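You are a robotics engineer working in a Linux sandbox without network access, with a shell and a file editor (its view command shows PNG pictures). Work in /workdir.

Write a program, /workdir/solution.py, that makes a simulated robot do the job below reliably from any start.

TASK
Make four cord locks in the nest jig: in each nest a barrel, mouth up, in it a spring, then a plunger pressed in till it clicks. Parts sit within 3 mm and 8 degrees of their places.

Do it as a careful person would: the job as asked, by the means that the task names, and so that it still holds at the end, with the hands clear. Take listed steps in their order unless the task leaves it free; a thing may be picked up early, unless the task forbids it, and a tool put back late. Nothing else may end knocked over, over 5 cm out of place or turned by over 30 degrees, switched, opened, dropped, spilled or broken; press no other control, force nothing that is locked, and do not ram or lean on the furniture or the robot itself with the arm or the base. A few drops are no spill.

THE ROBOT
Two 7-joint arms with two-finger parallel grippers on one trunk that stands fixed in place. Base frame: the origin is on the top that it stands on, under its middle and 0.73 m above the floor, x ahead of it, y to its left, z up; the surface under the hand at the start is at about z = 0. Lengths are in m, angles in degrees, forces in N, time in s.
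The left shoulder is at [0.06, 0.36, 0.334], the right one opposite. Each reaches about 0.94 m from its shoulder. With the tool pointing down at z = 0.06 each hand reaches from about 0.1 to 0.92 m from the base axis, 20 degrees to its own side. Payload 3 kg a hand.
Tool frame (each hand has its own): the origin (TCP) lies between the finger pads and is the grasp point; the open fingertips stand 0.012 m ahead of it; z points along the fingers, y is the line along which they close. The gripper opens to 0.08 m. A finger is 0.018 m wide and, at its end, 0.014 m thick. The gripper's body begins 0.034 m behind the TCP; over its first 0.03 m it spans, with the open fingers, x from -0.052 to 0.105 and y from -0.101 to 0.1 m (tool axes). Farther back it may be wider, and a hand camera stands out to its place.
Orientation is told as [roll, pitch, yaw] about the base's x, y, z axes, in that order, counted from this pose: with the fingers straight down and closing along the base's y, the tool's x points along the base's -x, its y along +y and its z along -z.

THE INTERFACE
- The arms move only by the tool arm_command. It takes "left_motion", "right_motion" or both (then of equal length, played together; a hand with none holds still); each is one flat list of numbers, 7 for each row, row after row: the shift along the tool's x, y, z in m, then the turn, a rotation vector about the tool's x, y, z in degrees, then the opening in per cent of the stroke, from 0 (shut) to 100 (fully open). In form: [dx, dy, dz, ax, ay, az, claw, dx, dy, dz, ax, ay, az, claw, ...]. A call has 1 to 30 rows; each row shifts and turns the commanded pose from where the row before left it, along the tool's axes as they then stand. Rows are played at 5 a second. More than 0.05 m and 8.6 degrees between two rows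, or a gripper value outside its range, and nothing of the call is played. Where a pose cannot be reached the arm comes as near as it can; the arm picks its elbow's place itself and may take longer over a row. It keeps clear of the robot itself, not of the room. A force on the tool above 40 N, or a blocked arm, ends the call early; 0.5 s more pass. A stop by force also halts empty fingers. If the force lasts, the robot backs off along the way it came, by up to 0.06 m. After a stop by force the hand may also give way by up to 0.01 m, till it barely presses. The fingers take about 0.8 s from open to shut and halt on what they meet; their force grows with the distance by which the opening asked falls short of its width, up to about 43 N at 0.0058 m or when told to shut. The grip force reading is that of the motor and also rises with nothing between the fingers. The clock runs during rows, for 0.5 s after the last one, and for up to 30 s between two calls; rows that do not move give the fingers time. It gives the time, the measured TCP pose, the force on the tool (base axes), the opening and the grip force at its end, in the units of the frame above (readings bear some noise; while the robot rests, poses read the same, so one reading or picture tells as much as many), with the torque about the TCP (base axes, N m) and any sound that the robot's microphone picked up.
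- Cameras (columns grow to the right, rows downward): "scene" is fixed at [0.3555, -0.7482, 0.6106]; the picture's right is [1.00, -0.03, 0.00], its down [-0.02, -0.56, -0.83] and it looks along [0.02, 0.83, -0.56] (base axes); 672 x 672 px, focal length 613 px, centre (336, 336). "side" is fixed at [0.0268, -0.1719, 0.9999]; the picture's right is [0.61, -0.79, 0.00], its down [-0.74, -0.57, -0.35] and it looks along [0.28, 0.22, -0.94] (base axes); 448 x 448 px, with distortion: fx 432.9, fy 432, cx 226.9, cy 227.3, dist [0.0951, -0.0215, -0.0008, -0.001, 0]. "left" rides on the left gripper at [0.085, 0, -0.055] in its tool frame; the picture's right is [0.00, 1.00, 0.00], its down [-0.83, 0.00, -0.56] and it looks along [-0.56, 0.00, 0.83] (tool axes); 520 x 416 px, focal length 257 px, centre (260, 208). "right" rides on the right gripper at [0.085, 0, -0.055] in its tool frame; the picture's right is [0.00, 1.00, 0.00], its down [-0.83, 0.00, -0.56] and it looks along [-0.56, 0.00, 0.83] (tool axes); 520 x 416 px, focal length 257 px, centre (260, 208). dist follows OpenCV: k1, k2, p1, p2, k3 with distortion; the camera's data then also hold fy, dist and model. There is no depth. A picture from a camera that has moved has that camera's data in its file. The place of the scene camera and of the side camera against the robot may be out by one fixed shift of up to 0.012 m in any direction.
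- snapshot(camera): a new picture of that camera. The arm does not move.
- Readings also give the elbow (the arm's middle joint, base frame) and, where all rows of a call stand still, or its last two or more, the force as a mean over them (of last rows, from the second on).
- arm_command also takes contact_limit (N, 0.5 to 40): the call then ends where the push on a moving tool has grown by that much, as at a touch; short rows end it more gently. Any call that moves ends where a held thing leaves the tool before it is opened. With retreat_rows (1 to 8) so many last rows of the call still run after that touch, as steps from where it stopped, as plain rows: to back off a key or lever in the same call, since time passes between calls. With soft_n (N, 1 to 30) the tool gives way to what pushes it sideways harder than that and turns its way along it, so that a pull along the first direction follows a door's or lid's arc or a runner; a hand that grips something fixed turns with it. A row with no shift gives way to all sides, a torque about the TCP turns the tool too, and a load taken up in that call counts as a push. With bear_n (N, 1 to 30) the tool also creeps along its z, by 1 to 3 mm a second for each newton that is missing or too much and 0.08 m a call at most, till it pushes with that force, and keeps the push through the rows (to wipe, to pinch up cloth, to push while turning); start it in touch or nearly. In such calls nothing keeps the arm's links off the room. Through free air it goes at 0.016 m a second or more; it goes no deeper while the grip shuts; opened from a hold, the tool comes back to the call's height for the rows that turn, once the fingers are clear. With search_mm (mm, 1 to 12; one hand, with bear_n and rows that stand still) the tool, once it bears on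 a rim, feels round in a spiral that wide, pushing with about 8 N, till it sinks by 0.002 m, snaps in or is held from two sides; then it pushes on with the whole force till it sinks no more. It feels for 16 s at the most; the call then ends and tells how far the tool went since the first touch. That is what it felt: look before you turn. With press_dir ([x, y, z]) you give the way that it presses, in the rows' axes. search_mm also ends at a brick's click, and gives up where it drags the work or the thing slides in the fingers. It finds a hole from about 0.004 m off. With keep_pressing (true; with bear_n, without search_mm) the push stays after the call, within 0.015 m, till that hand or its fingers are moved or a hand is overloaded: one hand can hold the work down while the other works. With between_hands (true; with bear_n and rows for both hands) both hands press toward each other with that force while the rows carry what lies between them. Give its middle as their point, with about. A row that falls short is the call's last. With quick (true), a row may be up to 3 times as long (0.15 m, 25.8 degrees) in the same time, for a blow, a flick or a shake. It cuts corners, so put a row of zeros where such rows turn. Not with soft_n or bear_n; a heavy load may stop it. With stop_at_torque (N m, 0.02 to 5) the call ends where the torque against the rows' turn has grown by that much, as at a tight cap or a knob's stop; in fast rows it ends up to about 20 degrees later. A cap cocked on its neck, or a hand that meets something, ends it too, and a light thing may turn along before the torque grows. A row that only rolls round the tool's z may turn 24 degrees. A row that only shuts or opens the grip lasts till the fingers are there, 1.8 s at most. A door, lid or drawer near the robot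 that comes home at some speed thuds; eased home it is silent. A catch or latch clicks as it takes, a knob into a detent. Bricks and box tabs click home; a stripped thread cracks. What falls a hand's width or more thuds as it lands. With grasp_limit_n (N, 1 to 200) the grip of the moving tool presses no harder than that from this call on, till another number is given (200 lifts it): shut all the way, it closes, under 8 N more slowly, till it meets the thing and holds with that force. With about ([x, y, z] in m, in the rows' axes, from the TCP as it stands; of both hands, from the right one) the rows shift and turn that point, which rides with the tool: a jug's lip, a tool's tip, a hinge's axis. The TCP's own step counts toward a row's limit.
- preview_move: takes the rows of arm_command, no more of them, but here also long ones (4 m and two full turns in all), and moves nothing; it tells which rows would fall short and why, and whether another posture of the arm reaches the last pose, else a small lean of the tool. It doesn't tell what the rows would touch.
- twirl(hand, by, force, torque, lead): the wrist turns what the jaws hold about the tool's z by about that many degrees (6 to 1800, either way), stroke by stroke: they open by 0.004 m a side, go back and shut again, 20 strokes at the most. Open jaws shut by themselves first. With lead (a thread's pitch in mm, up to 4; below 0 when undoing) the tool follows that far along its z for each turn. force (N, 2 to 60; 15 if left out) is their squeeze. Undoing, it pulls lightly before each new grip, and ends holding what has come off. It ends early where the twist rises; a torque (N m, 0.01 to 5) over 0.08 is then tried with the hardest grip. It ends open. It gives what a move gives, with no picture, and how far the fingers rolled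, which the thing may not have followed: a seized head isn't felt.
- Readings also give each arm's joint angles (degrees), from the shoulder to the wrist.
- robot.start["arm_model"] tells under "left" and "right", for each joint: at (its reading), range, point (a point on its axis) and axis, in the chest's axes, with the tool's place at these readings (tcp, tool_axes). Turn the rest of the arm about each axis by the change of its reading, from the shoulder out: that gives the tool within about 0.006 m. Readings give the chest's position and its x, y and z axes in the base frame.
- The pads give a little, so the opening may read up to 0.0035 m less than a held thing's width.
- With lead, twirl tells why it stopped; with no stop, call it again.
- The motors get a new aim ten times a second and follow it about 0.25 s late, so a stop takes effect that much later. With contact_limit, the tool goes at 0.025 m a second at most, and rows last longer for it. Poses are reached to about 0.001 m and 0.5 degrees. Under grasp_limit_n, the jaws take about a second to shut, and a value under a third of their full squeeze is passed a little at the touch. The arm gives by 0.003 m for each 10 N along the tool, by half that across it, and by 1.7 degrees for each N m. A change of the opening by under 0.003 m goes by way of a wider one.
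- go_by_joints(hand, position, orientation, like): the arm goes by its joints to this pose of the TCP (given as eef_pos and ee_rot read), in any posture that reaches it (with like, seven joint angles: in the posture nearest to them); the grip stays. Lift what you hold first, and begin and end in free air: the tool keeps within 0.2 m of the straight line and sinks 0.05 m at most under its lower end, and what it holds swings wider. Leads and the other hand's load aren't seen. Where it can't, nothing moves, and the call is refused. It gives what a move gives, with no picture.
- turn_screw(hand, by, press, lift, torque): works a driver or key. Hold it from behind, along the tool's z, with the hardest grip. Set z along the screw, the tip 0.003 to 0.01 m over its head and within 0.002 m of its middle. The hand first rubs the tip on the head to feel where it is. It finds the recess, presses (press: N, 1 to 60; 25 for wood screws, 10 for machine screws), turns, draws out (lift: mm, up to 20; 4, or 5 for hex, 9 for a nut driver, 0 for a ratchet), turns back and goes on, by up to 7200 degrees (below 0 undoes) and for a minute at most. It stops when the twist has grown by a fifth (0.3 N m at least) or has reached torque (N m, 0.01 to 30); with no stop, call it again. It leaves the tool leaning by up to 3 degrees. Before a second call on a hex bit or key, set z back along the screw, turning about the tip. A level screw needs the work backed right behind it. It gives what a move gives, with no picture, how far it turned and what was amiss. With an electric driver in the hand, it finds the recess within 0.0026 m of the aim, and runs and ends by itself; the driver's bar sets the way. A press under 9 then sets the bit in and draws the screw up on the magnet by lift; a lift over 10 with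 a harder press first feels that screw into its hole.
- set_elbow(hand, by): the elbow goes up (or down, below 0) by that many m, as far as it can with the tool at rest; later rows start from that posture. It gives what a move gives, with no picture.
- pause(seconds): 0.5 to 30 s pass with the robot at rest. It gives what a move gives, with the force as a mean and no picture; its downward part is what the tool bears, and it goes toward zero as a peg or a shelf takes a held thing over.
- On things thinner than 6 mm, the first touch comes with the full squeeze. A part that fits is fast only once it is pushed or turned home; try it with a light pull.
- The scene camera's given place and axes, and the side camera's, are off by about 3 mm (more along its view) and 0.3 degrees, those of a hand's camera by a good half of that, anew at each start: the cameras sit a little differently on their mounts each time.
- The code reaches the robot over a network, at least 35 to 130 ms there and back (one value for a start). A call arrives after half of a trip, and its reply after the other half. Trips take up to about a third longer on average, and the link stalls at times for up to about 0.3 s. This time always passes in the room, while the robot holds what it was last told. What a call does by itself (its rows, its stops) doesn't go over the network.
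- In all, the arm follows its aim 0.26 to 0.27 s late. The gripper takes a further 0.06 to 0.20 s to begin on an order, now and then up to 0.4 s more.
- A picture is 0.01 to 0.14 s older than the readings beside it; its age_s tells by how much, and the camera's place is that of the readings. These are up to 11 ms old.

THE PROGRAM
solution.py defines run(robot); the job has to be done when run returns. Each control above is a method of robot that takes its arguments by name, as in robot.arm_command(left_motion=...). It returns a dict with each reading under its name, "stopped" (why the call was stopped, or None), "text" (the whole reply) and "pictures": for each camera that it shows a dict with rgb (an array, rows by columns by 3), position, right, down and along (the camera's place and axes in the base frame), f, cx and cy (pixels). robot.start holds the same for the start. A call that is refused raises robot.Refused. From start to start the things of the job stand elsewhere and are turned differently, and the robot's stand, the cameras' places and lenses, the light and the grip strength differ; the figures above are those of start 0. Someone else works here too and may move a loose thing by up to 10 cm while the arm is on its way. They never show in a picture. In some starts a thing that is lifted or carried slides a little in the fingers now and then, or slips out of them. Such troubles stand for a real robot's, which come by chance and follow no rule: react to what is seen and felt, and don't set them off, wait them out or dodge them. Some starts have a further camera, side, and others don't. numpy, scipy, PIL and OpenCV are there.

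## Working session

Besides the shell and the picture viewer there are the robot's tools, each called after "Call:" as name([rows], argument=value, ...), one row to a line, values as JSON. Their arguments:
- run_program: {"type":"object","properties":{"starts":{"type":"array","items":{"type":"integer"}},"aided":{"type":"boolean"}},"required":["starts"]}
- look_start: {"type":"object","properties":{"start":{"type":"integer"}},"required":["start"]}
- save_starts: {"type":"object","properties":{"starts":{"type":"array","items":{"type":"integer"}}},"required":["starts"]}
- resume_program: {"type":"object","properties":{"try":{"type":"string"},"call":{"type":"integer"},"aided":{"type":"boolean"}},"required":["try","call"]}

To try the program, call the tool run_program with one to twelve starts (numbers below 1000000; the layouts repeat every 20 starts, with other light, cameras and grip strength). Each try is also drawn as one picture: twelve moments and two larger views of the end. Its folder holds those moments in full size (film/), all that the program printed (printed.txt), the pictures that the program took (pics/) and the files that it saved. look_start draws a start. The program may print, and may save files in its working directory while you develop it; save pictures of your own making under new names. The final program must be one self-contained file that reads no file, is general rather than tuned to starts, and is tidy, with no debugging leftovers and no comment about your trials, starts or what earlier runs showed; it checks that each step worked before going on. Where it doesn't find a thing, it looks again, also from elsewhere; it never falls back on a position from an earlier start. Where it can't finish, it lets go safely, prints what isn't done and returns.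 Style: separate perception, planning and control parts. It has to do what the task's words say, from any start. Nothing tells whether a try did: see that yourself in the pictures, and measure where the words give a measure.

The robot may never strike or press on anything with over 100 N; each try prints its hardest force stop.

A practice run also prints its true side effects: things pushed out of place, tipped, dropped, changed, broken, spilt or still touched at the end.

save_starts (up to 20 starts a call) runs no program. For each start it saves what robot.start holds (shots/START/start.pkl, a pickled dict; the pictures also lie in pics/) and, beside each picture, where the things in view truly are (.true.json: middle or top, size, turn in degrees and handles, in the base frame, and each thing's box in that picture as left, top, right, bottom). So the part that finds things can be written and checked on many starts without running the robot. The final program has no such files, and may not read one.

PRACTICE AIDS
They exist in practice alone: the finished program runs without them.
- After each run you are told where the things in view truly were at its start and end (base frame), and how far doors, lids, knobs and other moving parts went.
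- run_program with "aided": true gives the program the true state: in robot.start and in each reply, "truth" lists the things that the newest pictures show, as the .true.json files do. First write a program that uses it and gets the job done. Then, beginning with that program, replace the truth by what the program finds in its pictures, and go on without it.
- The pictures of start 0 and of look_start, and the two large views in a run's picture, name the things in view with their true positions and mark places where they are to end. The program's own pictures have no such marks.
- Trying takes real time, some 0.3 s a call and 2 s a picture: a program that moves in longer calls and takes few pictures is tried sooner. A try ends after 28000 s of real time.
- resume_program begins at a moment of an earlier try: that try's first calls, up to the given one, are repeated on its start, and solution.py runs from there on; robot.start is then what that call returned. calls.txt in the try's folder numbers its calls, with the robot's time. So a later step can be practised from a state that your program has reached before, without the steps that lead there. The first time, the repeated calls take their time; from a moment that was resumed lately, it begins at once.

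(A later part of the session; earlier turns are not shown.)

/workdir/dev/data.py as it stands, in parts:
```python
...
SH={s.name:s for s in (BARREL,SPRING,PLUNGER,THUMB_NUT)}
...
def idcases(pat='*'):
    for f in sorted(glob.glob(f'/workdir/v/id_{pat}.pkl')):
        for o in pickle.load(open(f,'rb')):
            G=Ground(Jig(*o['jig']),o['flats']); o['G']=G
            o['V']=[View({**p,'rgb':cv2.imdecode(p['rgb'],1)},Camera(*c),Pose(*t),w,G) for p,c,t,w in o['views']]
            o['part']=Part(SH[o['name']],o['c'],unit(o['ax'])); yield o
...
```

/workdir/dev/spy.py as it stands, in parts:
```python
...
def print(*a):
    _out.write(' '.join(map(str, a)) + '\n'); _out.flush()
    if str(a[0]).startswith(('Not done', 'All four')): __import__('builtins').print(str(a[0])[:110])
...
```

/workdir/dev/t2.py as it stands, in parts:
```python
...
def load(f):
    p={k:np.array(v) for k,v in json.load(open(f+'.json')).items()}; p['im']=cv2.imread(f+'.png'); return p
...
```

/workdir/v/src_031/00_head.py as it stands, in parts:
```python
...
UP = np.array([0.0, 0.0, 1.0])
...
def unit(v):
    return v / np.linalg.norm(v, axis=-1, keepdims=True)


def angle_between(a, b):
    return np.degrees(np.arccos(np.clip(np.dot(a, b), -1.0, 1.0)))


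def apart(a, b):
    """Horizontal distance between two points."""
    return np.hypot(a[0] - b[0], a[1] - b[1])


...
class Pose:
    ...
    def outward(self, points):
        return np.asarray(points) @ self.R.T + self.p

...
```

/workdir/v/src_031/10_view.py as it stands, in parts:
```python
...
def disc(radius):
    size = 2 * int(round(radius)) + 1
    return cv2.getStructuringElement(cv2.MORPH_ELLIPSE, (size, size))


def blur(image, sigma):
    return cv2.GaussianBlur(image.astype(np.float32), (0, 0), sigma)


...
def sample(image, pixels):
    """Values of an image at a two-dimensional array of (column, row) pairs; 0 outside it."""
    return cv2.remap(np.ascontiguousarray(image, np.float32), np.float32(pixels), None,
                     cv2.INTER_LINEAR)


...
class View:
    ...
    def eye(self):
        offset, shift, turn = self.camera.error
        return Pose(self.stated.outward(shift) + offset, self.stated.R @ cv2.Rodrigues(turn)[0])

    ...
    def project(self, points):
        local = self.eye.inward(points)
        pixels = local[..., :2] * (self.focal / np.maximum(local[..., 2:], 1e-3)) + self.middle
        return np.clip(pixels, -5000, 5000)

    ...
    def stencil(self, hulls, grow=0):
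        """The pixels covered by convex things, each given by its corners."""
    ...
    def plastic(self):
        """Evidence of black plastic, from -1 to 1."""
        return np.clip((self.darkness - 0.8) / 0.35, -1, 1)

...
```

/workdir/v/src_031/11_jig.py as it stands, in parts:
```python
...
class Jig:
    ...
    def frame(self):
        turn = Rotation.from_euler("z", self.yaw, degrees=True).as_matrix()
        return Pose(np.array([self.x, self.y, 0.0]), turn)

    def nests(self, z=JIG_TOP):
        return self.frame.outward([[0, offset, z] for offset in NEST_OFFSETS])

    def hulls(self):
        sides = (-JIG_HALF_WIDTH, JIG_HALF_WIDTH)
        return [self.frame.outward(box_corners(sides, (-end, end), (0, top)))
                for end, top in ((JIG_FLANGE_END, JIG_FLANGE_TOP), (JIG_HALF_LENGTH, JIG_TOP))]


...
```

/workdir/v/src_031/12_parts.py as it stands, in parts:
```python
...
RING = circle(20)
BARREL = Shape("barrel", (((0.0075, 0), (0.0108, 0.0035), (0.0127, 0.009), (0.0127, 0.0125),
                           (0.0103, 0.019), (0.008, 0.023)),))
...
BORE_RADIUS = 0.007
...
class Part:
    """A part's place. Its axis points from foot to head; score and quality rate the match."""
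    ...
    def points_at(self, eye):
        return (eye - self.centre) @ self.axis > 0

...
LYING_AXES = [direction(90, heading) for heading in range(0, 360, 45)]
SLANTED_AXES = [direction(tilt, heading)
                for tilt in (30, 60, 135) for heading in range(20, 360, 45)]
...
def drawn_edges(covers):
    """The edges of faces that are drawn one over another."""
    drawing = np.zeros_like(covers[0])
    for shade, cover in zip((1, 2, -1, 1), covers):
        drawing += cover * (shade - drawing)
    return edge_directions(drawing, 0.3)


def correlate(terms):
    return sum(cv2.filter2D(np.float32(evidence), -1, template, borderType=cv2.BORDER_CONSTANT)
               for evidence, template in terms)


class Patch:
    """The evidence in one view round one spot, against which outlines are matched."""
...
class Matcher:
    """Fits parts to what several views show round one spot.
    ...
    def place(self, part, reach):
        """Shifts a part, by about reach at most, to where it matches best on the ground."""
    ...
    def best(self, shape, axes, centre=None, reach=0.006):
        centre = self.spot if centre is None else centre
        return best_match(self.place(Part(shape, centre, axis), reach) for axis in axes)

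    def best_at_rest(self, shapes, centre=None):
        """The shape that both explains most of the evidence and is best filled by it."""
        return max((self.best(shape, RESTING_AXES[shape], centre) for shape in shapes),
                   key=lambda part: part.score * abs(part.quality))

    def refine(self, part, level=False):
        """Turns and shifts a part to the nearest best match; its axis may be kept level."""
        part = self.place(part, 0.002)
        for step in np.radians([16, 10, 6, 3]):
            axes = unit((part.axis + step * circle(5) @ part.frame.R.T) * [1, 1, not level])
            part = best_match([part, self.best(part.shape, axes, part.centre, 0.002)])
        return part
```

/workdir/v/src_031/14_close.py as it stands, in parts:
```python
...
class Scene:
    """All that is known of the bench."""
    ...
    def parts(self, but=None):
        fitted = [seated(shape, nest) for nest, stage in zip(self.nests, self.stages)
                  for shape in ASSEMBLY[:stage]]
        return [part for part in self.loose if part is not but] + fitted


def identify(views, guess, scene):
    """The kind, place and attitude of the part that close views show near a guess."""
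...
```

```bash
cd /workdir && cat dev/mkid.py; cat dev/t85.py; ls -d runs/*/shots.pkl | cut -d/ -f2 | tr '\n' ' '; nproc; df -h /workdir | tail -1
```

```text
"""collects examine episodes with their truth -> v/id_RUN.pkl"""
from data import *
for run in sys.argv[1:]:
    S,V,eps=episodes(run); L=open(f'/workdir/runs/{run}/out.txt').read().split('\n'); out=[]
    for l in L:
        if m:=re.match(r'   \. \d+ shot (\d+)',l): k=int(m[1])
        if l.startswith('identify'):
            n=int(l.split()[1]); a=re.findall(r'\[[^\]]*\]',l); c,ax=(np.array(ast.literal_eval(x)) for x in a[:2]); name=l.split()[2].replace('thumb','thumb nut')
            T=true_parts(sum((S[j]['truth'] for j in range(k,k-n,-1)),[])); t=min(T,key=lambda t:np.linalg.norm(t[1]-c),default=None)
            if t is None or np.linalg.norm(t[1]-c)>.02 : continue
            if out and out[-1]['k']>k-n: out.pop()
            out.append(dict(run=run,k=k,name=name,c=c,ax=ax,q=float(l.split()[-1]),true=t[2],tname=t[0].name,locks=S[k]['locks'],jig=(S[k]['G'].jig.x,S[k]['G'].jig.y,S[k]['G'].jig.yaw),flats=S[k]['G'].flats,
              views=[({**v.picture,'rgb':cv2.imencode('.png',v.picture['rgb'])[1]},(v.camera.error,v.camera.bench_hue,v.camera.bench_grey),(v.reading.p,v.reading.R),v.opening) for v in V[k-n+1:k+1]]))
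    pickle.dump(out,open(f'/workdir/v/id_{run}.pkl','wb'))
    print(run[-3:],' '.join('%d:%s%d/%s%s'%(o['k'],o['name'][0],angle_between(o['ax'],UP),o['tname'][0],o['true'].get('tilt')) for o in out if o['true'].get('tilt')))
from data import *
print([Part(SPRING,UP,a).tilt==90 for a in LYING_AXES])
for o in idcases():
    if len(o['V'])==1:
        SV=[s for s in surveys(o['run']) if s[3][0]['n']<1e9][0][0][:26]
        g=o['part']; sc=Scene(o['G'],None,[g],[0]*4); far=views_of(o['c'],SV,3)
        print(o['run'],o['k'],o['true']['centre'],[round(v.pixel_size(o['c'])*1e3,1) for v in o['V']+far],[round(angle_between(unit(v.eye.p-o['c']),UP)) for v in o['V']+far]); print('  ',P(identify(o['V'],g,sc)),'\n  ',P(identify(o['V']+far,g,sc)))
006_start2 007_start12 007_start13 007_start14 007_start17 007_start18 007_start19 007_start5 008_start100 008_start102 008_start104 008_start105 008_start109 008_start111 008_start113 008_start114 008_start117 008_start118 009_start109 009_start118 010_start101 010_start103 011_start103 012_start100 012_start102 012_start103 012_start105 012_start106 012_start107 012_start108 012_start111 012_start117 012_start118 013_start102 013_start104 013_start105 013_start109 013_start111 013_start114 013_start117 013_start118 015_start102 015_start104 015_start109 015_start117 015_start120 015_start121 015_start123 015_start126 015_start128 015_start130 015_start132 015_start133 016_start115 016_start116 016_start119 016_start122 016_start125 016_start127 016_start131 016_start134 016_start137 016_start138 016_start143 016_start150 017_start104 017_start109 017_start115 017_start119 017_start121 017_start150 018_start115 018_start119 018_start121 018_start123 018_start126 018_start132 018_start133 018_start150 019_start116 019_start121 019_start127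 019_start128 019_start131 019_start133 019_start150 020_start200 020_start201 020_start202 020_start203 020_start204 020_start205 020_start206 020_start207 020_start208 020_start209 020_start210 020_start211 021_start212 021_start213 021_start214 021_start215 021_start216 021_start217 021_start218 021_start219 021_start223 021_start225 021_start237 021_start238 029_start213429 029_start309 030_start401 030_start403 030_start406 030_start410 030_start415 030_start419 031_start407 031_start408 031_start412 031_start413 031_start416 031_start430 032_start447 032_start448 032_start450 032_start452 032_start453 032_start456 2
/dev/vda        252G   17G   65G  21% /
```

```bash
cd /workdir/dev && (python mkid.py 019_start127 019_start128 019_start131 019_start133 019_start150 020_start204 031_start408 & python mkid.py 031_start412 031_start413 031_start430 032_start450 032_start452 032_start453 032_start456 032_start448 032_start447; wait)
cat > t105.py <<'EOF'
# contact sheet of all tilted-barrel cases with the end-disc contrast
from data import *
def endshade(o,v):
    p=o['part']; pt=Patch(v,p.centre,v.unobstructed,())
    ahead=p.points_at(v.eye.p)
    end=p.frame.outward(.85*BORE_RADIUS*RING+(ahead-.5)*BARREL.height*UP)
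    face=abs(unit(v.eye.p-end.mean(0))@p.axis)*np.sign((v.eye.p-end.mean(0))@p.axis*(ahead-.5))
    shade=-np.log(sample(v.grey,pt.pixels)+10)
    near=np.linalg.norm(pt.pixels-pt.pixels.mean((0,1)),axis=2)*pt.pixel<.016
    body=shade[near&(pt.plastic>=min(.5,pt.plastic[near].max()))]
    m=sample(v.stencil([end]),pt.pixels)>.5
    if m.sum()<3: return ahead,face,np.nan,np.nan,np.nan
    d=shade[m]-np.percentile(body,40)
    return ahead,face,np.median(d),np.percentile(d,80),np.exp(-np.percentile(body,40))-10
tiles=[];n=0
for o in idcases():
    if o['tname']!='barrel' or not 10<(o['true'].get('tilt') or 0)<170: continue
    n+=1
    r=[endshade(o,v) for v in o['V']]
    print(n,o['run'],o['k'],o['name'],round(o['part'].tilt),o['true']['tilt'],' | '.join('%s f%.1f %.2f %.2f b%.0f'%('M' if a[0] else 'F',*a[1:]) for a in r if a[1]>.25))
EOF
python t105.py
```

```text
127 67:b48/b49 87:b62/b62
128 73:b62/b62 117:s90/s91 122:s90/s90
131 104:b90/b90 148:s0/s180 156:s90/s90 167:p180/p180 172:p72/p73
133 79:b87/b90 138:b90/b90 143:b88/b90
150 82:b64/b64 87:b61/b64 119:s90/s90 150:s90/s90
204 
408 70:b90/b90 90:b90/b90 150:s90/s92
412 38:b90/b90 69:p69/p73 117:p69/p73 165:p69/p73 289:p66/p73 303:p92/p73 333:p77/p73 381:p69/p73 429:p107/p73 477:p88/p73 525:p110/p73 573:p69/p73 621:p74/p73
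413 169:b24/b26 173:b27/b26 224:p87/p90 238:p69/p72
430 38:b88/b90 90:b90/b90 146:b86/b90 156:b90/b90 161:b180/b180 166:b90/b90 176:b90/b90
450 38:b88/b90 69:p69/p73 85:b180/b180 90:b90/b90 100:b90/b90 105:b180/b180 110:b90/b90 120:b90/b90 125:b180/b180 130:b90/b90 135:b180/b180 140:b90/b90 222:p66/p73 242:p65/p72
452 38:b90/b90 69:p78/p72 131:p71/p73 142:p67/p72
453 165:p86/p90 179:p180/p72 210:p69/p72
456 61:s56/s50 66:p78/p73 147:s90/s92 176:p71/p73 207:p180/p180 212:p73/p72
448 170:p90/p90 196:p69/p73
447 139:p37/p43
1 017_start104 74 barrel 89 90 F f0.3 0.10 0.14 b31 | F f0.6 0.25 0.29 b31 | M f0.7 0.75 0.89 b22
2 017_start104 138 barrel 61 62 M f0.9 0.86 0.95 b28 | M f0.5 0.80 0.95 b25 | M f0.7 0.85 0.93 b23
3 017_start104 145 barrel 180 64 F f0.6 -0.41 -0.23 b26 | F f1.0 -0.01 0.01 b23 | F f0.5 -0.07 -0.01 b24 | F f0.5 -0.59 -0.32 b19
4 017_start104 152 barrel 180 90 F f0.8 -0.01 0.15 b32 | F f0.8 0.13 0.25 b29 | F f0.6 0.04 0.10 b29 | F f0.6 -0.46 -0.23 b22
5 017_start104 165 barrel 180 64 F f0.8 0.04 0.07 b26 | F f0.8 -0.00 0.05 b26 | F f0.6 -0.07 -0.02 b21 | F f0.6 -0.17 -0.10 b23
6 017_start104 360 barrel 103 101 
7 017_start109 101 barrel 180 117 F f0.8 -0.27 -0.07 b37 | F f0.8 -0.22 -0.10 b37 | F f0.5 -0.04 0.02 b48 | F f0.6 0.02 0.10 b48
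8 017_start109 108 barrel 87 90 F f0.4 0.33 0.40 b27 | M f0.7 1.06 1.22 b40 | M f0.5 0.75 1.07 b48
9 017_start109 170 barrel 180 117 F f0.8 -0.20 -0.00 b30 | F f0.8 -0.00 0.12 b28 | F f0.6 0.05 0.06 b28 | F f0.6 -0.46 -0.16 b24
10 017_start109 177 barrel 180 62 F f0.8 -0.17 0.09 b27 | F f0.8 0.04 0.16 b28 | F f0.6 -0.02 0.08 b30 | F f0.6 -0.25 0.05 b24
11 017_start115 73 barrel 90 90 M f0.3 0.36 0.85 b32 | F f0.7 0.35 0.46 b28 | M f0.7 0.85 1.03 b32
12 017_start115 137 barrel 59 59 M f0.5 0.59 0.84 b25 | M f1.0 0.95 1.03 b22 | M f0.5 0.62 0.81 b27
13 017_start115 144 barrel 89 90 M f0.7 0.34 0.43 b23
14 017_start115 504 barrel 64 62 M f0.9 0.84 0.98 b26 | M f0.9 0.51 0.62 b21
15 017_start119 98 barrel 52 49 M f0.6 0.86 0.93 b26
16 017_start119 112 barrel 63 62 M f0.7 0.71 1.01 b28 | M f0.8 0.79 1.00 b29 | M f0.4 0.15 0.61 b32
17 017_start119 125 barrel 180 90 F f0.8 -0.10 0.05 b29 | F f0.8 0.01 0.08 b31 | F f0.6 -0.00 0.05 b32 | F f0.6 -0.39 -0.12 b26
18 017_start119 171 barrel 62 64 M f0.5 0.90 1.03 b28 | M f0.9 0.55 0.90 b35 | M f0.6 0.97 1.15 b34
19 017_start119 217 barrel 180 64 F f0.8 -0.42 -0.13 b28 | F f0.8 -0.09 0.02 b31 | F f0.5 -0.36 -0.18 b21 | F f0.5 -0.01 0.03 b29
20 017_start119 264 barrel 180 49 F f0.8 -0.24 -0.00 b29 | F f0.8 -0.40 -0.05 b27 | F f0.5 -0.22 0.72 b34 | F f0.6 0.00 0.05 b28
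21 017_start119 276 barrel 180 64 F f0.8 -0.00 0.07 b30 | F f0.8 0.10 0.16 b38 | F f0.6 -0.42 -0.21 b26 | F f0.6 -0.67 -0.30 b27
22 017_start119 283 barrel 180 62 F f0.8 -0.06 0.04 b35 | F f0.8 0.05 0.12 b31 | F f0.6 0.01 0.21 b29 | F f0.6 -0.57 -0.01 b32
23 017_start119 290 barrel 180 64 F f0.8 -0.05 0.05 b30 | F f0.8 0.11 0.15 b35 | F f0.6 -0.03 0.06 b28 | F f0.6 -0.54 -0.26 b29
24 017_start119 297 barrel 180 64 F f0.8 -0.07 0.04 b31 | F f0.8 0.06 0.16 b35 | F f0.6 -0.03 0.02 b30 | F f0.6 -0.19 0.01 b31
25 017_start119 353 barrel 58 59 M f0.9 0.74 0.89 b19 | M f0.9 0.84 1.03 b25
26 017_start119 399 thumb nut 0 101 M f0.6 -0.23 -0.00 b24 | M f1.0 0.02 0.12 b35 | M f0.6 -0.15 0.00 b32 | M f1.0 -0.05 0.14 b40
27 017_start119 400 barrel 64 59 M f0.9 0.75 0.90 b23
28 017_start119 444 barrel 57 59 M f0.9 0.74 0.94 b25 | M f0.9 1.05 1.16 b25
29 017_start119 487 barrel 57 59 M f0.9 0.70 0.87 b20
30 017_start119 533 thumb nut 0 101 M f0.6 -0.19 0.00 b27 | M f1.0 0.03 0.15 b35 | M f0.6 -0.14 -0.01 b33 | M f1.0 -0.02 0.16 b39
31 017_start119 535 barrel 57 59 M f0.9 0.75 0.96 b26 | M f0.9 0.91 1.07 b23
32 017_start119 578 barrel 64 59 M f0.9 0.72 0.89 b22
33 017_start121 135 barrel 50 49 M f0.9 0.60 0.77 b30 | M f0.6 0.63 0.73 b28 | M f0.6 0.81 0.89 b25
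34 017_start121 149 barrel 180 62 F f0.8 -0.19 -0.01 b27 | F f0.8 -0.02 0.05 b27 | F f0.6 -0.00 0.02 b26 | F f0.6 -0.45 -0.08 b25
35 017_start121 156 barrel 90 90 F f0.3 0.02 0.08 b36 | M f0.3 0.78 1.02 b27 | F f0.4 0.04 0.10 b31
36 017_start121 209 barrel 180 64 F f0.8 -0.07 -0.02 b27 | F f0.8 -0.01 0.01 b26 | F f0.6 -0.03 0.01 b30 | F f0.6 -0.43 -0.19 b23
37 017_start150 136 barrel 86 90 M f0.4 0.78 1.08 b37 | M f0.8 1.10 1.19 b43 | F f0.7 0.56 0.70 b39
38 017_start150 190 barrel 84 90 M f0.4 0.86 1.05 b29 | M f0.8 1.02 1.11 b33
39 017_start150 237 barrel 84 90 M f0.4 0.86 1.00 b26 | M f0.8 1.01 1.10 b30
40 017_start150 284 barrel 88 90 F f0.4 0.52 0.66 b32 | M f0.8 0.98 1.03 b30
41 017_start150 291 barrel 88 90 M f0.7 0.95 1.02 b28 | M f0.5 0.85 1.02 b32
42 017_start150 307 barrel 92 90 F f0.3 0.01 0.06 b37 | M f0.7 1.12 1.38 b37
43 018_start115 97 barrel 90 90 M f0.8 0.65 0.92 b24
44 018_start119 122 barrel 98 81 M f0.7 0.71 0.88 b28
45 018_start119 135 barrel 90 90 F f0.4 0.08 0.13 b28 | F f0.5 0.14 0.20 b27
46 018_start123 102 barrel 90 90 M f0.5 0.95 1.07 b29 | M f0.5 0.79 0.88 b24
47 018_start126 74 barrel 65 62 M f0.8 0.85 0.98 b27 | M f0.8 1.04 1.10 b33 | F f0.3 0.38 0.54 b37
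48 018_start126 78 barrel 66 62 M f0.5 0.81 0.94 b29 | M f1.0 0.95 1.13 b25 | M f0.6 1.16 1.23 b36
49 018_start126 145 barrel 60 62 M f0.4 0.53 0.73 b26 | M f0.8 0.89 1.04 b26 | M f0.9 0.66 0.74 b17
50 018_start132 94 barrel 91 90 M f0.4 0.22 0.27 b30 | M f0.5 0.32 0.38 b27
51 018_start132 101 barrel 90 90 M f0.5 0.27 0.33 b36 | M f0.4 0.05 0.10 b28
52 018_start132 139 barrel 93 90 F f0.5 0.64 0.98 b30 | F f0.4 0.47 0.81 b32 | M f0.3 -0.08 -0.01 b29 | M f0.7 0.30 0.39 b32
53 018_start132 153 barrel 63 64 M f0.8 0.81 1.06 b31 | M f0.8 0.93 1.15 b33 | F f0.3 0.35 0.41 b32
54 018_start133 80 barrel 88 90 F f0.5 0.46 0.60 b44 | M f0.6 0.65 0.80 b38 | M f0.7 1.11 1.17 b47
55 018_start133 93 barrel 88 90 M f0.5 0.47 0.82 b40 | M f0.4 0.50 0.93 b30
56 018_start150 128 barrel 64 64 M f0.4 0.40 0.57 b35 | M f0.8 0.75 0.95 b34 | M f0.8 0.99 1.17 b27
57 018_start150 159 barrel 52 64 M f0.8 0.33 0.36 b40 | M f0.9 0.35 0.40 b42
58 018_start150 166 barrel 64 64 M f0.6 0.93 1.14 b33 | M f0.5 0.77 1.04 b35 | F f0.3 0.63 0.76 b31
59 019_start127 67 barrel 49 49 M f1.0 0.80 1.28 b36 | M f0.7 0.89 1.05 b39 | M f0.7 0.77 0.84 b34
60 019_start127 87 barrel 63 62 M f0.8 0.72 0.97 b41 | M f0.7 0.90 1.03 b33 | M f0.4 0.48 0.62 b38
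61 019_start128 73 barrel 63 62 M f0.8 0.98 1.22 b28 | M f0.8 1.10 1.18 b24
62 019_start131 104 barrel 90 90 M f0.7 0.47 0.87 b29
63 019_start133 79 barrel 87 90 F f0.4 0.46 0.60 b41 | M f0.6 0.75 0.92 b41 | M f0.7 1.13 1.19 b45
64 019_start133 138 barrel 90 90 F f0.4 0.35 0.61 b38 | F f0.4 0.45 0.86 b36 | M f0.7 0.37 0.47 b33
65 019_start133 143 barrel 89 90 M f0.5 0.71 0.97 b37 | M f0.4 0.64 0.82 b37
66 019_start150 82 barrel 64 64 M f1.0 0.74 1.24 b31 | M f0.5 1.11 1.44 b42 | M f0.5 0.01 0.67 b37
67 019_start150 87 barrel 62 64 M f0.8 0.69 0.88 b25 | M f0.4 0.58 0.96 b48
68 031_start408 70 barrel 90 90 M f0.7 0.93 1.01 b32
69 031_start408 90 barrel 90 90 M f0.7 0.97 1.06 b29
70 031_start412 38 barrel 90 90 F f0.4 0.90 1.00 b30 | M f0.7 0.32 0.41 b30 | M f0.6 0.25 0.32 b29
71 031_start413 169 barrel 25 26 M f0.6 0.56 0.92 b34 | M f0.5 0.29 0.78 b34 | M f0.7 0.68 0.76 b26 | M f0.9 0.75 0.97 b36
72 031_start413 173 barrel 28 26 M f1.0 0.95 1.13 b28 | M f0.8 0.61 0.75 b30
73 031_start430 38 barrel 89 90 M f0.5 0.80 0.99 b27 | F f0.5 0.25 0.32 b23 | M f0.6 0.80 0.99 b26
74 031_start430 90 barrel 90 90 F f0.5 0.61 0.77 b27 | M f0.4 0.09 0.20 b21 | M f0.5 0.40 0.49 b25
75 031_start430 146 barrel 87 90 M f0.8 0.51 0.59 b37 | M f0.7 0.32 0.40 b31
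76 031_start430 156 barrel 90 90 F f0.7 0.66 0.96 b29 | M f0.7 0.38 0.43 b33
77 031_start430 166 barrel 90 90 F f0.7 0.66 1.05 b34 | M f0.6 0.38 0.45 b31
78 031_start430 176 barrel 90 90 F f0.7 0.63 0.99 b33 | M f0.7 0.41 0.49 b26
79 032_start450 38 barrel 89 90 M f0.5 0.85 1.05 b35 | F f0.5 0.25 0.32 b28 | M f0.6 0.91 1.08 b31
80 032_start450 90 barrel 90 90 M f0.7 0.46 0.61 b30 | M f0.4 0.22 0.30 b28
81 032_start450 100 barrel 90 90 M f0.7 0.48 0.61 b25 | M f0.4 0.20 0.30 b28
82 032_start450 110 barrel 90 90 M f0.7 0.47 0.59 b30 | M f0.4 0.17 0.26 b27
83 032_start450 120 barrel 90 90 M f0.7 0.45 0.57 b26 | M f0.4 0.18 0.26 b27
84 032_start450 130 barrel 90 90 M f0.7 0.47 0.59 b30 | M f0.4 0.21 0.28 b31
85 032_start450 140 barrel 90 90 M f0.7 0.52 0.64 b29 | M f0.4 0.18 0.26 b28
86 032_start452 38 barrel 90 90 F f0.3 0.79 0.92 b28 | M f0.7 0.34 0.39 b31 | M f0.5 0.25 0.31 b28
```

```bash
cd /workdir/dev && cat > t106.py <<'EOF'
# re-identify all tilted barrel cases with the present code, store results
from data import *
part=int(sys.argv[1]); out=[]
for i,o in enumerate(idcases()):
    if i%2!=part or o['tname']!='barrel' or not (o['true'].get('tilt') or 0)>10: continue
    g=Part(BARREL,o['c'],UP); sc=Scene(o['G'],None,[g],[0 if apart(n,o['c'])<.02 else s for n,s in zip(o['G'].jig.nests(),o['locks'])])
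    p=identify(o['V'],g,sc); out.append((o['run'],o['k'],p.shape.name,p.centre,p.axis,p.quality))
pickle.dump(out,open(f'/workdir/v/reid{part}.pk','wb'))
EOF
python t106.py 0 & python t106.py 1; wait
cat > t107.py <<'EOF'
from data import *
R={(a,b):Part(SH[n],c,x,1,q) for i in (0,1) for a,b,n,c,x,q in pickle.load(open(f'/workdir/v/reid{i}.pk','rb'))}
def feats(p,v):
    pt=Patch(v,p.centre,v.unobstructed,())
    shade=-np.log(sample(v.grey,pt.pixels)+10)
    near=np.linalg.norm(pt.pixels-pt.pixels.mean((0,1)),axis=2)*pt.pixel<.016
    body=shade[near&(pt.plastic>=min(.5,pt.plastic[near].max()))]
    d=shade-np.percentile(body,40)
    h=p.hulls[0]; foot,head=(sample(v.stencil([x]),pt.pixels)>.5 for x in (h[:80],h[60:]))
    if p.points_at(v.eye.p): foot&=~head
    else: head&=~foot
    inside=cv2.erode(np.uint8((foot|head)&(pt.usable>.5)),disc(.0015/pt.pixel))>0
    g=np.hypot(*np.gradient(np.maximum(d,-.3)))**2*inside
    db=blur(d,.7)*pt.usable
    return [db[m].max() if m.any() else 0 for m in (head,foot)]+[(g[m]**2).sum()*10 for m in (head,foot)]
n=0;tiles=[]
for o in idcases():
    p=R.get((o['run'],o['k']))
    if p is None: continue
    n+=1
    if p.shape is not BARREL: print(n,o['run'],o['k'],p.shape.name); continue
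    f=np.array([feats(p,v) for v in o['V']])
    print(n,o['run'],o['k'],len(f),'tilt',round(p.tilt),o['true']['tilt'],'dark %.2f %.2f  d %+.2f'%(*f[:,:2].max(0),f[:,0].max()-f[:,1].max()),'grad %.1f %.1f  %+.1f'%(*f[:,2:].sum(0),np.log((f[:,2].sum()+.01)/(f[:,3].sum()+.01))))
EOF
python t107.py
```

```text
1 017_start104 74 4 tilt 89 90 dark 0.95 0.38  d +0.56 grad 25.6 3.1  +2.1
2 017_start104 138 4 tilt 70 62 dark 1.02 0.78  d +0.24 grad 47.1 22.5  +0.7
3 017_start104 145 4 tilt 67 64 dark 0.82 0.56  d +0.25 grad 14.6 4.0  +1.3
4 017_start104 152 4 tilt 180 90 dark 0.72 1.05  d -0.33 grad 2.2 37.7  -2.8
5 017_start104 165 4 tilt 67 64 dark 1.05 0.41  d +0.64 grad 31.8 1.8  +2.9
6 017_start104 360 2 tilt 81 101 dark 0.71 0.21  d +0.50 grad 2.2 0.4  +1.7
7 017_start109 101 4 tilt 63 117 dark 1.12 0.97  d +0.15 grad 152.6 76.7  +0.7
8 017_start109 108 4 tilt 87 90 dark 1.36 0.46  d +0.89 grad 148.4 2.0  +4.3
9 017_start109 170 4 tilt 66 117 dark 0.44 0.93  d -0.49 grad 4.3 48.9  -2.4
10 017_start109 177 4 tilt 63 62 dark 1.16 0.52  d +0.63 grad 169.5 2.1  +4.4
11 017_start109 235 4 tilt 180 180 dark 0.84 0.85  d -0.01 grad 50.5 4.8  +2.3
12 017_start109 250 2 tilt 180 180 dark 0.28 0.36  d -0.08 grad 0.0 4.4  -6.1
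13 017_start109 292 2 tilt 180 180 dark -0.13 0.27  d -0.39 grad 0.0 2.0  -5.3
14 017_start109 354 2 tilt 180 180 dark -0.08 0.35  d -0.42 grad 0.0 2.3  -5.5
15 017_start109 412 2 tilt 59 180 dark 0.50 0.07  d +0.43 grad 10.0 0.1  +4.4
16 017_start109 465 4 tilt 180 180 dark 0.70 0.70  d +0.00 grad 47.1 7.2  +1.9
17 017_start109 512 4 tilt 67 180 dark 0.81 0.82  d -0.01 grad 28.9 44.4  -0.4
18 017_start109 521 2 tilt 180 180 dark -0.10 0.36  d -0.46 grad 0.0 2.4  -5.5
19 017_start109 574 4 tilt 180 180 dark 0.77 0.73  d +0.05 grad 42.7 9.2  +1.5
20 017_start109 585 2 tilt 180 180 dark -0.12 0.36  d -0.48 grad 0.0 2.4  -5.5
21 017_start109 638 4 tilt 180 180 dark 0.63 0.71  d -0.08 grad 53.3 5.5  +2.3
22 017_start115 73 4 tilt 90 90 dark 1.12 0.58  d +0.54 grad 169.3 9.1  +2.9
23 017_start115 137 4 tilt 60 59 dark 1.09 0.65  d +0.44 grad 267.8 11.1  +3.2
24 017_start115 144 4 tilt 91 90 dark 0.54 0.73  d -0.19 grad 4.2 12.2  -1.1
25 017_start115 149 2 tilt 180 180 dark 0.60 0.44  d +0.15 grad 0.1 1.6  -3.0
26 017_start115 202 4 tilt 180 180 dark 0.63 0.57  d +0.05 grad 41.6 5.0  +2.1
27 017_start115 504 4 tilt 61 62 dark 1.10 0.50  d +0.60 grad 208.2 0.5  +6.0
28 017_start115 515 2 tilt 180 180 dark 0.00 0.35  d -0.35 grad 0.0 0.7  -4.3
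29 017_start115 552 4 tilt 180 180 dark 0.96 0.95  d +0.01 grad 111.3 58.4  +0.6
30 017_start115 598 4 tilt 180 180 dark 0.82 0.83  d -0.01 grad 40.0 41.5  -0.0
31 017_start115 644 4 tilt 180 180 dark 0.78 0.80  d -0.02 grad 36.5 35.3  +0.0
32 017_start119 98 4 tilt 70 49 dark 1.11 0.97  d +0.13 grad 167.7 168.9  -0.0
33 017_start119 112 4 tilt 63 62 dark 1.11 0.52  d +0.59 grad 144.5 2.4  +4.1
34 017_start119 125 4 tilt 88 90 dark 1.15 0.61  d +0.55 grad 67.7 2.3  +3.4
35 017_start119 171 4 tilt 61 64 dark 1.26 1.04  d +0.22 grad 360.9 64.2  +1.7
36 017_start119 217 4 tilt 64 64 dark 1.13 0.76  d +0.37 grad 194.1 45.0  +1.5
37 017_start119 264 4 tilt 48 49 dark 1.22 0.76  d +0.46 grad 308.2 22.5  +2.6
38 017_start119 276 4 tilt 79 64 dark 0.66 1.10  d -0.43 grad 13.0 105.3  -2.1
39 017_start119 283 4 tilt 64 62 dark 1.24 0.46  d +0.79 grad 182.6 1.1  +5.1
40 017_start119 290 4 tilt 180 64 dark 0.54 0.97  d -0.44 grad 3.7 95.9  -3.3
41 017_start119 297 4 tilt 63 64 dark 1.23 0.40  d +0.83 grad 182.0 0.6  +5.7
42 017_start119 353 2 tilt 64 59 dark 1.19 0.00  d +1.19 grad 74.7 0.6  +4.8
43 017_start119 399 4 tilt 87 101 dark 1.16 0.44  d +0.72 grad 85.6 2.2  +3.7
44 017_start119 400 1 tilt 64 59 dark 1.01 -0.01  d +1.03 grad 26.7 0.0  +7.9
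45 017_start119 444 2 tilt 64 59 dark 1.22 -0.00  d +1.23 grad 128.7 0.3  +6.0
46 017_start119 487 1 tilt 64 59 dark 0.96 -0.21  d +1.17 grad 32.7 0.0  +8.1
47 017_start119 533 4 tilt 88 101 dark 1.12 0.42  d +0.70 grad 102.2 1.3  +4.3
48 017_start119 535 2 tilt 64 59 dark 1.11 0.02  d +1.09 grad 110.9 0.8  +5.0
49 017_start119 578 1 tilt 64 59 dark 0.96 -0.11  d +1.07 grad 21.4 0.0  +7.7
50 017_start121 135 4 tilt 50 49 dark 1.16 1.04  d +0.12 grad 218.7 26.3  +2.1
51 017_start121 149 4 tilt 180 62 dark 0.52 0.92  d -0.40 grad 5.9 62.2  -2.4
52 017_start121 156 4 tilt 90 90 dark 1.07 0.52  d +0.54 grad 93.5 2.6  +3.6
53 017_start121 209 4 tilt 63 64 dark 1.00 0.51  d +0.48 grad 99.0 1.3  +4.3
54 017_start150 136 4 tilt 87 90 dark 1.35 0.83  d +0.52 grad 293.4 45.1  +1.9
55 017_start150 190 4 tilt 87 90 dark 1.23 0.81  d +0.42 grad 307.6 20.3  +2.7
56 017_start150 237 4 tilt 84 90 dark 1.18 0.78  d +0.40 grad 288.2 17.1  +2.8
57 017_start150 284 4 tilt 87 90 dark 1.11 0.75  d +0.35 grad 217.3 10.2  +3.1
58 017_start150 291 4 tilt 90 90 dark 1.11 0.25  d +0.86 grad 61.4 2.7  +3.1
59 017_start150 307 4 tilt 92 90 dark 1.50 0.43  d +1.07 grad 163.9 1.8  +4.5
60 018_start115 97 4 tilt 90 90 dark 1.16 0.44  d +0.71 grad 255.3 1.4  +5.2
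61 018_start119 122 4 tilt 98 81 dark 1.20 1.04  d +0.16 grad 147.5 168.4  -0.1
62 018_start119 135 4 tilt 90 90 dark 0.80 0.53  d +0.28 grad 26.9 1.7  +2.7
63 018_start123 102 4 tilt 90 90 dark 1.12 0.57  d +0.55 grad 142.2 2.0  +4.3
64 018_start126 74 4 tilt 65 62 dark 1.17 0.87  d +0.30 grad 85.9 31.4  +1.0
65 018_start126 78 4 tilt 66 62 dark 1.28 0.61  d +0.67 grad 96.9 0.7  +5.0
66 018_start126 145 4 tilt 60 62 dark 1.12 0.48  d +0.64 grad 278.6 1.0  +5.6
67 018_start132 94 4 tilt 91 90 dark 0.49 0.71  d -0.22 grad 2.7 7.6  -1.0
68 018_start132 101 4 tilt 90 90 dark 0.52 0.65  d -0.13 grad 5.1 11.3  -0.8
69 018_start132 132 4 tilt 180 180 dark 0.64 0.50  d +0.14 grad 0.5 2.0  -1.4
70 018_start132 139 4 tilt 93 90 dark 0.62 1.14  d -0.52 grad 2.4 32.2  -2.6
71 018_start132 146 4 tilt 180 180 dark 0.56 0.47  d +0.09 grad 0.5 3.9  -2.1
72 018_start132 153 4 tilt 63 64 dark 1.21 0.53  d +0.68 grad 62.7 1.9  +3.5
73 018_start133 80 4 tilt 88 90 dark 1.22 0.70  d +0.52 grad 200.7 13.4  +2.7
74 018_start133 93 4 tilt 88 90 dark 1.09 0.52  d +0.57 grad 246.1 3.4  +4.3
75 018_start150 128 4 tilt 64 64 dark 1.25 0.30  d +0.94 grad 186.8 3.3  +4.0
76 018_start150 159 4 tilt 52 64 dark 1.15 1.03  d +0.12 grad 31.5 64.4  -0.7
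77 018_start150 166 4 tilt 64 64 dark 1.24 0.80  d +0.44 grad 79.1 2.8  +3.3
78 019_start127 67 4 tilt 49 49 dark 1.36 0.74  d +0.62 grad 236.7 27.1  +2.2
79 019_start127 87 4 tilt 63 62 dark 1.12 0.52  d +0.60 grad 311.1 1.7  +5.2
80 019_start128 73 4 tilt 63 62 dark 1.27 0.48  d +0.79 grad 205.5 1.6  +4.9
81 019_start131 104 4 tilt 90 90 dark 1.09 0.57  d +0.52 grad 129.2 4.4  +3.4
82 019_start133 79 4 tilt 87 90 dark 1.27 0.69  d +0.58 grad 242.8 2.7  +4.5
83 019_start133 138 4 tilt 90 90 dark 0.66 1.00  d -0.34 grad 3.0 85.8  -3.4
84 019_start133 143 4 tilt 89 90 dark 1.18 0.41  d +0.77 grad 274.6 2.9  +4.5
85 019_start150 82 4 tilt 64 64 dark 1.46 0.35  d +1.11 grad 227.5 5.7  +3.7
86 019_start150 87 4 tilt 62 64 dark 1.20 0.49  d +0.70 grad 141.4 6.3  +3.1
87 031_start408 70 4 tilt 90 90 dark 1.05 0.46  d +0.59 grad 73.6 2.4  +3.4
88 031_start408 90 4 tilt 90 90 dark 1.11 0.70  d +0.41 grad 198.3 1.9  +4.6
89 031_start412 38 4 tilt 90 90 dark 0.51 1.05  d -0.53 grad 3.3 68.1  -3.0
90 031_start413 169 4 tilt 25 26 dark 1.11 0.55  d +0.56 grad 194.8 24.4  +2.1
91 031_start413 173 4 tilt 25 26 dark 1.18 0.82  d +0.36 grad 190.6 69.2  +1.0
92 031_start430 38 4 tilt 89 90 dark 1.08 0.56  d +0.52 grad 169.5 2.7  +4.1
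93 031_start430 90 4 tilt 90 90 dark 0.55 0.96  d -0.41 grad 2.3 198.2  -4.4
94 031_start430 146 2 tilt 86 90 dark 0.65 0.12  d +0.53 grad 26.3 0.5  +3.9
95 031_start430 156 4 tilt 90 90 dark 0.60 1.07  d -0.48 grad 4.3 46.0  -2.4
96 031_start430 161 4 tilt 180 180 dark 0.82 0.48  d +0.34 grad 17.9 3.1  +1.8
97 031_start430 166 4 tilt 90 90 dark 0.62 1.19  d -0.57 grad 4.5 63.6  -2.6
98 031_start430 176 4 tilt 90 90 dark 0.64 1.18  d -0.54 grad 4.0 59.6  -2.7
99 032_start450 38 4 tilt 89 90 dark 1.20 0.59  d +0.61 grad 323.6 4.0  +4.4
100 032_start450 85 3 tilt 180 180 dark 1.04 0.38  d +0.66 grad 50.4 2.3  +3.1
101 032_start450 90 4 tilt 90 90 dark 0.82 1.15  d -0.34 grad 4.3 206.6  -3.9
102 032_start450 100 4 tilt 90 90 dark 0.78 1.26  d -0.48 grad 5.5 194.7  -3.6
103 032_start450 105 4 tilt 180 180 dark 1.26 0.59  d +0.66 grad 32.4 2.7  +2.5
104 032_start450 110 4 tilt 90 90 dark 0.79 1.21  d -0.42 grad 6.1 206.2  -3.5
105 032_start450 120 4 tilt 90 90 dark 0.78 1.19  d -0.41 grad 6.8 215.4  -3.5
106 032_start450 125 4 tilt 180 180 dark 1.22 0.49  d +0.73 grad 42.9 3.9  +2.4
107 032_start450 130 4 tilt 90 90 dark 0.81 1.17  d -0.36 grad 5.6 158.3  -3.3
108 032_start450 135 4 tilt 180 180 dark 1.23 0.49  d +0.75 grad 27.3 3.2  +2.2
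109 032_start450 140 4 tilt 90 90 dark 0.85 1.17  d -0.32 grad 5.6 202.3  -3.6
110 032_start452 38 4 tilt 90 90 dark 0.53 1.00  d -0.47 grad 2.9 12.1  -1.4
```

```bash
cd /workdir/dev && cat > t108.py <<'EOF'
# barrel attitude: compare variants of the bore evidence
from data import *
import data
R={(a,b):Part(SH[n],c,x,1,q) for i in (0,1) for a,b,n,c,x,q in pickle.load(open(f'/workdir/v/reid{i}.pk','rb'))}
WRONG={('017_start115',144),('018_start132',94),('018_start132',101),('018_start132',139),('019_start133',138),('031_start412',38),('031_start430',90),('031_start430',156),('031_start430',166),('031_start430',176),('032_start452',38)}|{('032_start450',k) for k in (90,100,110,120,130,140)}
CFG={}
def dark(self):
    if not hasattr(self,'_d'):
        shade=-np.log(sample(self.view.grey,self.pixels)+10)
        near=np.linalg.norm(self.pixels-self.pixels.mean((0,1)),axis=2)*self.pixel<.016
        body=shade[near&(self.plastic>=min(.5,self.plastic[near].max()))]
        self._d=shade-np.percentile(body,40)
    return self._d
def scores(self,part,by_bore):
    covers=self.covers(part); outline=covers.max(0)
    terms=[(self.plastic,outline),*zip(self.edges,drawn_edges(covers))]
    if by_bore:
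        t0,sl,lo,hi,neg=CFG['v']
        bore=np.clip((dark(self)-t0)/sl,lo,hi)*self.usable
        if part.points_at(self.eye.p): terms+=[(bore,m) for m in covers[1:]]
        elif neg: terms+=[(-neg*np.maximum(bore,0),m) for m in covers[1:]]
    middle=self.view.project(part.centre)-self.corner
    seen=(cv2.getRectSubPix(self.usable,outline.shape,middle.tolist())*outline).sum()
    return correlate(terms)*self.pixel**2,seen*self.pixel**2
Patch.scores=scores
def attitude(m):
    rest=m.best_at_rest([BARREL])
    rest=m.refine(rest) if rest.tilt==90 else m.place(rest,.002)
    free=m.refine(m.best(BARREL,LYING_AXES+SLANTED_AXES,rest.centre,.004))
    return (free if free.score>rest.score and angle_between(free.axis,rest.axis)>18 else rest)
VAR=eval(sys.argv[2]); out=[]
for i,o in enumerate(o for o in idcases() if o['tname']=='barrel'):
    t=o['true'].get('tilt') or 0
    if i%2!=int(sys.argv[1]) or (t<10 and i%6>1): continue
    g=R.get((o['run'],o['k'])) or Part(BARREL,o['c'],UP)
    sc=Scene(o['G'],None,[g],[0 if apart(n,o['c'])<.02 else s for n,s in zip(o['G'].jig.nests(),o['locks'])])
    m=Matcher(o['V'],g.centre,o['G'],sc.parts(but=g),by_bore=True)
    ax=None
    if t==90 and abs(g.tilt-90)<10: ax=g.axis*(-1 if (o['run'],o['k']) in WRONG else 1)
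    res=[]
    for v in VAR:
        CFG['v']=v; p=attitude(m)
        res.append((round(abs(p.tilt-t) if ax is None else angle_between(p.axis,ax)),round(float(p.quality),2)))
    out.append((o['run'],o['k'],len(o['V']),t,bool(min(apart(n,o['c']) for n in o['G'].jig.nests())<.02),res))
pickle.dump(out,open(f'/workdir/v/att{sys.argv[1]}.pk','wb'))
EOF
cat > t109.py <<'EOF'
import pickle,numpy as np
A=sorted(sum((pickle.load(open(f'/workdir/v/att{i}.pk','rb')) for i in (0,1)),[]))
for a in A:
    if max(r[0] for r in a[-1])>15: print(*a)
E=np.array([[r[0] for r in a[-1]] for a in A]); Q=np.array([[r[1] for r in a[-1]] for a in A]); up=np.array([a[3]<10 for a in A])
print(len(A),'bad',(E>20).sum(0),'bad upright',(E[up]>0).sum(0),'mean small',np.where(E<=20,E,0).mean(0).round(2),'minq',Q.min(0),Q[up].min(0))
EOF
V="[(.1,.1,-1,2,0),(.35,.15,-1,2,0),(.45,.15,-1,2,0),(.5,.15,-1,3,0),(.55,.1,-1,3,0),(.45,.15,-1,3,1)]"
time (OMP_NUM_THREADS=1 python t108.py 0 "$V" & OMP_NUM_THREADS=1 python t108.py 1 "$V"; wait); python t109.py
```

```text
017_start104 152 4 90 False [(90, 1.44), (0, 1.42), (0, 1.4), (0, 1.4), (90, 1.44), (0, 1.41)]
017_start104 360 2 101 False [(20, 1.5), (0, 1.46), (26, 1.45), (26, 1.45), (26, 1.45), (26, 1.45)]
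017_start109 101 4 117 True [(54, 1.2), (63, 1.19), (63, 1.19), (63, 1.19), (63, 1.19), (63, 1.19)]
017_start109 163 4 0 True [(99, 1.0), (180, 0.99), (180, 0.99), (180, 0.99), (180, 0.99), (180, 0.98)]
017_start109 170 4 117 False [(51, 1.55), (63, 1.49), (63, 1.49), (63, 1.49), (0, 1.6), (0, 1.6)]
017_start109 412 2 180 False [(121, 1.73), (0, 1.69), (0, 1.69), (0, 1.69), (0, 1.69), (0, 1.69)]
017_start109 512 4 180 True [(116, 1.15), (0, 1.16), (0, 1.16), (0, 1.16), (0, 1.16), (0, 1.16)]
017_start115 144 4 90 False [(180, 1.56), (1, 1.49), (1, 1.49), (1, 1.49), (1, 1.49), (1, 1.48)]
017_start119 98 4 49 True [(21, 1.39), (3, 1.47), (3, 1.45), (3, 1.46), (3, 1.46), (3, 1.47)]
017_start119 276 4 64 False [(15, 1.51), (116, 1.52), (116, 1.52), (116, 1.52), (116, 1.52), (116, 1.52)]
017_start119 290 4 64 False [(116, 1.5), (116, 1.5), (116, 1.5), (116, 1.5), (116, 1.5), (116, 1.5)]
017_start119 533 4 101 False [(13, 1.38), (26, 1.33), (26, 1.33), (26, 1.33), (26, 1.33), (0, 1.41)]
017_start121 149 4 62 False [(118, 1.51), (118, 1.51), (118, 1.51), (118, 1.51), (118, 1.51), (118, 1.5)]
018_start119 122 4 81 True [(17, 1.26), (17, 1.23), (17, 1.22), (17, 1.22), (17, 1.23), (17, 1.22)]
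018_start132 94 4 90 False [(180, 1.56), (1, 1.46), (1, 1.46), (1, 1.46), (1, 1.46), (1, 1.46)]
018_start132 101 4 90 False [(180, 1.5), (0, 1.48), (0, 1.48), (0, 1.48), (0, 1.48), (0, 1.48)]
018_start132 139 4 90 False [(180, 1.5), (3, 1.51), (3, 1.49), (3, 1.5), (3, 1.5), (3, 1.51)]
019_start133 138 4 90 False [(180, 1.61), (0, 1.55), (0, 1.54), (0, 1.54), (0, 1.53), (0, 1.54)]
020_start204 50 4 0 False [(118, 1.87), (0, 1.62), (0, 1.61), (0, 1.63), (0, 1.64), (0, 1.64)]
031_start412 38 4 90 False [(180, 1.66), (1, 1.59), (1, 1.58), (1, 1.6), (1, 1.6), (1, 1.6)]
031_start430 90 4 90 False [(180, 1.66), (0, 1.62), (0, 1.61), (0, 1.6), (0, 1.6), (0, 1.61)]
031_start430 146 2 90 False [(0, 1.85), (4, 1.58), (180, 1.54), (180, 1.54), (180, 1.54), (4, 1.46)]
031_start430 156 4 90 False [(180, 1.6), (0, 1.57), (0, 1.56), (0, 1.57), (0, 1.56), (0, 1.57)]
031_start430 166 4 90 False [(180, 1.6), (0, 1.57), (0, 1.55), (0, 1.56), (0, 1.56), (0, 1.57)]
031_start430 176 4 90 False [(180, 1.6), (0, 1.56), (0, 1.55), (0, 1.56), (0, 1.56), (0, 1.56)]
032_start450 90 4 90 False [(180, 1.68), (180, 1.56), (0, 1.57), (0, 1.57), (0, 1.57), (0, 1.54)]
032_start450 100 4 90 False [(180, 1.69), (0, 1.59), (0, 1.59), (0, 1.59), (0, 1.59), (0, 1.56)]
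032_start450 110 4 90 False [(180, 1.68), (0, 1.59), (0, 1.59), (0, 1.59), (0, 1.59), (0, 1.56)]
032_start450 120 4 90 False [(180, 1.69), (0, 1.59), (0, 1.59), (0, 1.59), (0, 1.59), (0, 1.56)]
032_start450 130 4 90 False [(180, 1.7), (180, 1.59), (0, 1.59), (0, 1.59), (0, 1.59), (0, 1.56)]
032_start450 140 4 90 False [(180, 1.68), (180, 1.58), (0, 1.56), (0, 1.56), (0, 1.56), (180, 1.54)]
032_start452 38 4 90 False [(180, 1.62), (1, 1.54), (1, 1.53), (1, 1.54), (1, 1.54), (1, 1.54)]
173 bad [27 10  9  9  9  7] bad upright [2 1 1 1 1 1] mean small [0.97 0.69 0.64 0.59 0.61 0.69] minq [1.   0.99 0.99 0.99 0.99 0.98] [1.   0.99 0.99 0.99 0.99 0.98]
real	8m12.849s
user	15m47.448s
sys	0m1.049s
```

```bash
cd /workdir/dev && (python mkid.py 020_start20{0,1,2,6,7,8,9} 020_start21{0,1} 030_start40{1,3,6} >/dev/null & python mkid.py 021_start21{2,3,4,5,6,7,8,9} 021_start2{23,25,37,38} > /dev/null; wait)
python - <<'EOF'
s=open('t108.py').read()
s=s.replace("        self._d=shade-np.percentile(body,40)\n","        self._d=shade-np.percentile(body,40); self._r=sample(self.view.grey,self.pixels)/(np.exp(-np.percentile(body,40))-10)\n")
s=s.replace("        bore=np.clip((dark(self)-t0)/sl,lo,hi)*self.usable\n","        dark(self); bore=np.clip((self._d-t0)/sl if sl>0 else (self._r-t0)/sl,lo,hi)*self.usable\n")
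open('t108.py','w').write(s)
t=s[:s.index('VAR=eval')]+'''VAR=eval(sys.argv[2]); out=[]
for i,o in enumerate(o for o in idcases() if o['tname']=='barrel' and (o['true'].get('tilt') or 0)<10):
    if i%2!=int(sys.argv[1]): continue
    g=Part(BARREL,o['c'],UP)
    sc=Scene(o['G'],None,[g],[0 if apart(n,o['c'])<.02 else s for n,s in zip(o['G'].jig.nests(),o['locks'])])
    m=Matcher(o['V'][:2],g.centre,o['G'],sc.parts(but=g),by_bore=True); res=[]
    for v in VAR:
        CFG['v']=v; a=m.best(BARREL,[UP]); b=m.best(BARREL,[-UP,*LYING_AXES,*SLANTED_AXES[8:16]],a.centre,.004)
        res.append(a.quality-b.quality)
    out.append((o['run'],o['k'],len(o['V']),res))
pickle.dump(out,open(f'/workdir/v/mar{sys.argv[1]}.pk','wb'))
'''
open('t110.py','w').write(t)
EOF
V="[(.1,.1,-1,2,0),(.45,.15,-1,2,0),(.5,-.12,-1,2,0),(.5,-.1,-1,3,0)]"
time (OMP_NUM_THREADS=1 python t110.py 0 "$V" & OMP_NUM_THREADS=1 python t110.py 1 "$V"; wait)
python - <<'EOF'
import pickle,numpy as np
A=sum((pickle.load(open(f'/workdir/v/mar{i}.pk','rb')) for i in (0,1)),[])
M=np.array([a[-1] for a in A]); print(len(A),np.percentile(M,[0,1,5,50],axis=0).round(2))
for a in sorted(A,key=lambda a:a[-1][2])[:12]: print(a[:3],np.round(a[3],2))
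EOF
```

```text
301 [[-0.5  -0.35 -0.36 -0.36]
 [-0.29 -0.24 -0.24 -0.24]
 [ 0.12  0.05  0.05  0.1 ]
 [ 0.51  0.4   0.39  0.57]]
('017_start104', 131, 4) [-0.36 -0.35 -0.36 -0.36]
('019_start131', 99, 4) [-0.12 -0.29 -0.29 -0.28]
('017_start115', 130, 4) [-0.29 -0.24 -0.24 -0.24]
('017_start109', 163, 4) [-0.24 -0.24 -0.24 -0.24]
('017_start121', 142, 4) [-0.1  -0.24 -0.24 -0.24]
('017_start150', 183, 4) [-0.11 -0.22 -0.22 -0.22]
('017_start119', 105, 4) [-0.14 -0.19 -0.19 -0.19]
('019_start131', 73, 4) [-0.1  -0.18 -0.18 -0.17]
('018_start123', 77, 4) [-0.34 -0.15 -0.15 -0.15]
('020_start204', 50, 4) [-0.5  -0.11 -0.11 -0.11]
('019_start133', 127, 2) [ 0.1  -0.   -0.02  0.  ]
('016_start116', 48, 2) [0.15 0.02 0.01 0.05]
real	2m0.309s
user	3m54.938s
sys	0m0.912s
```

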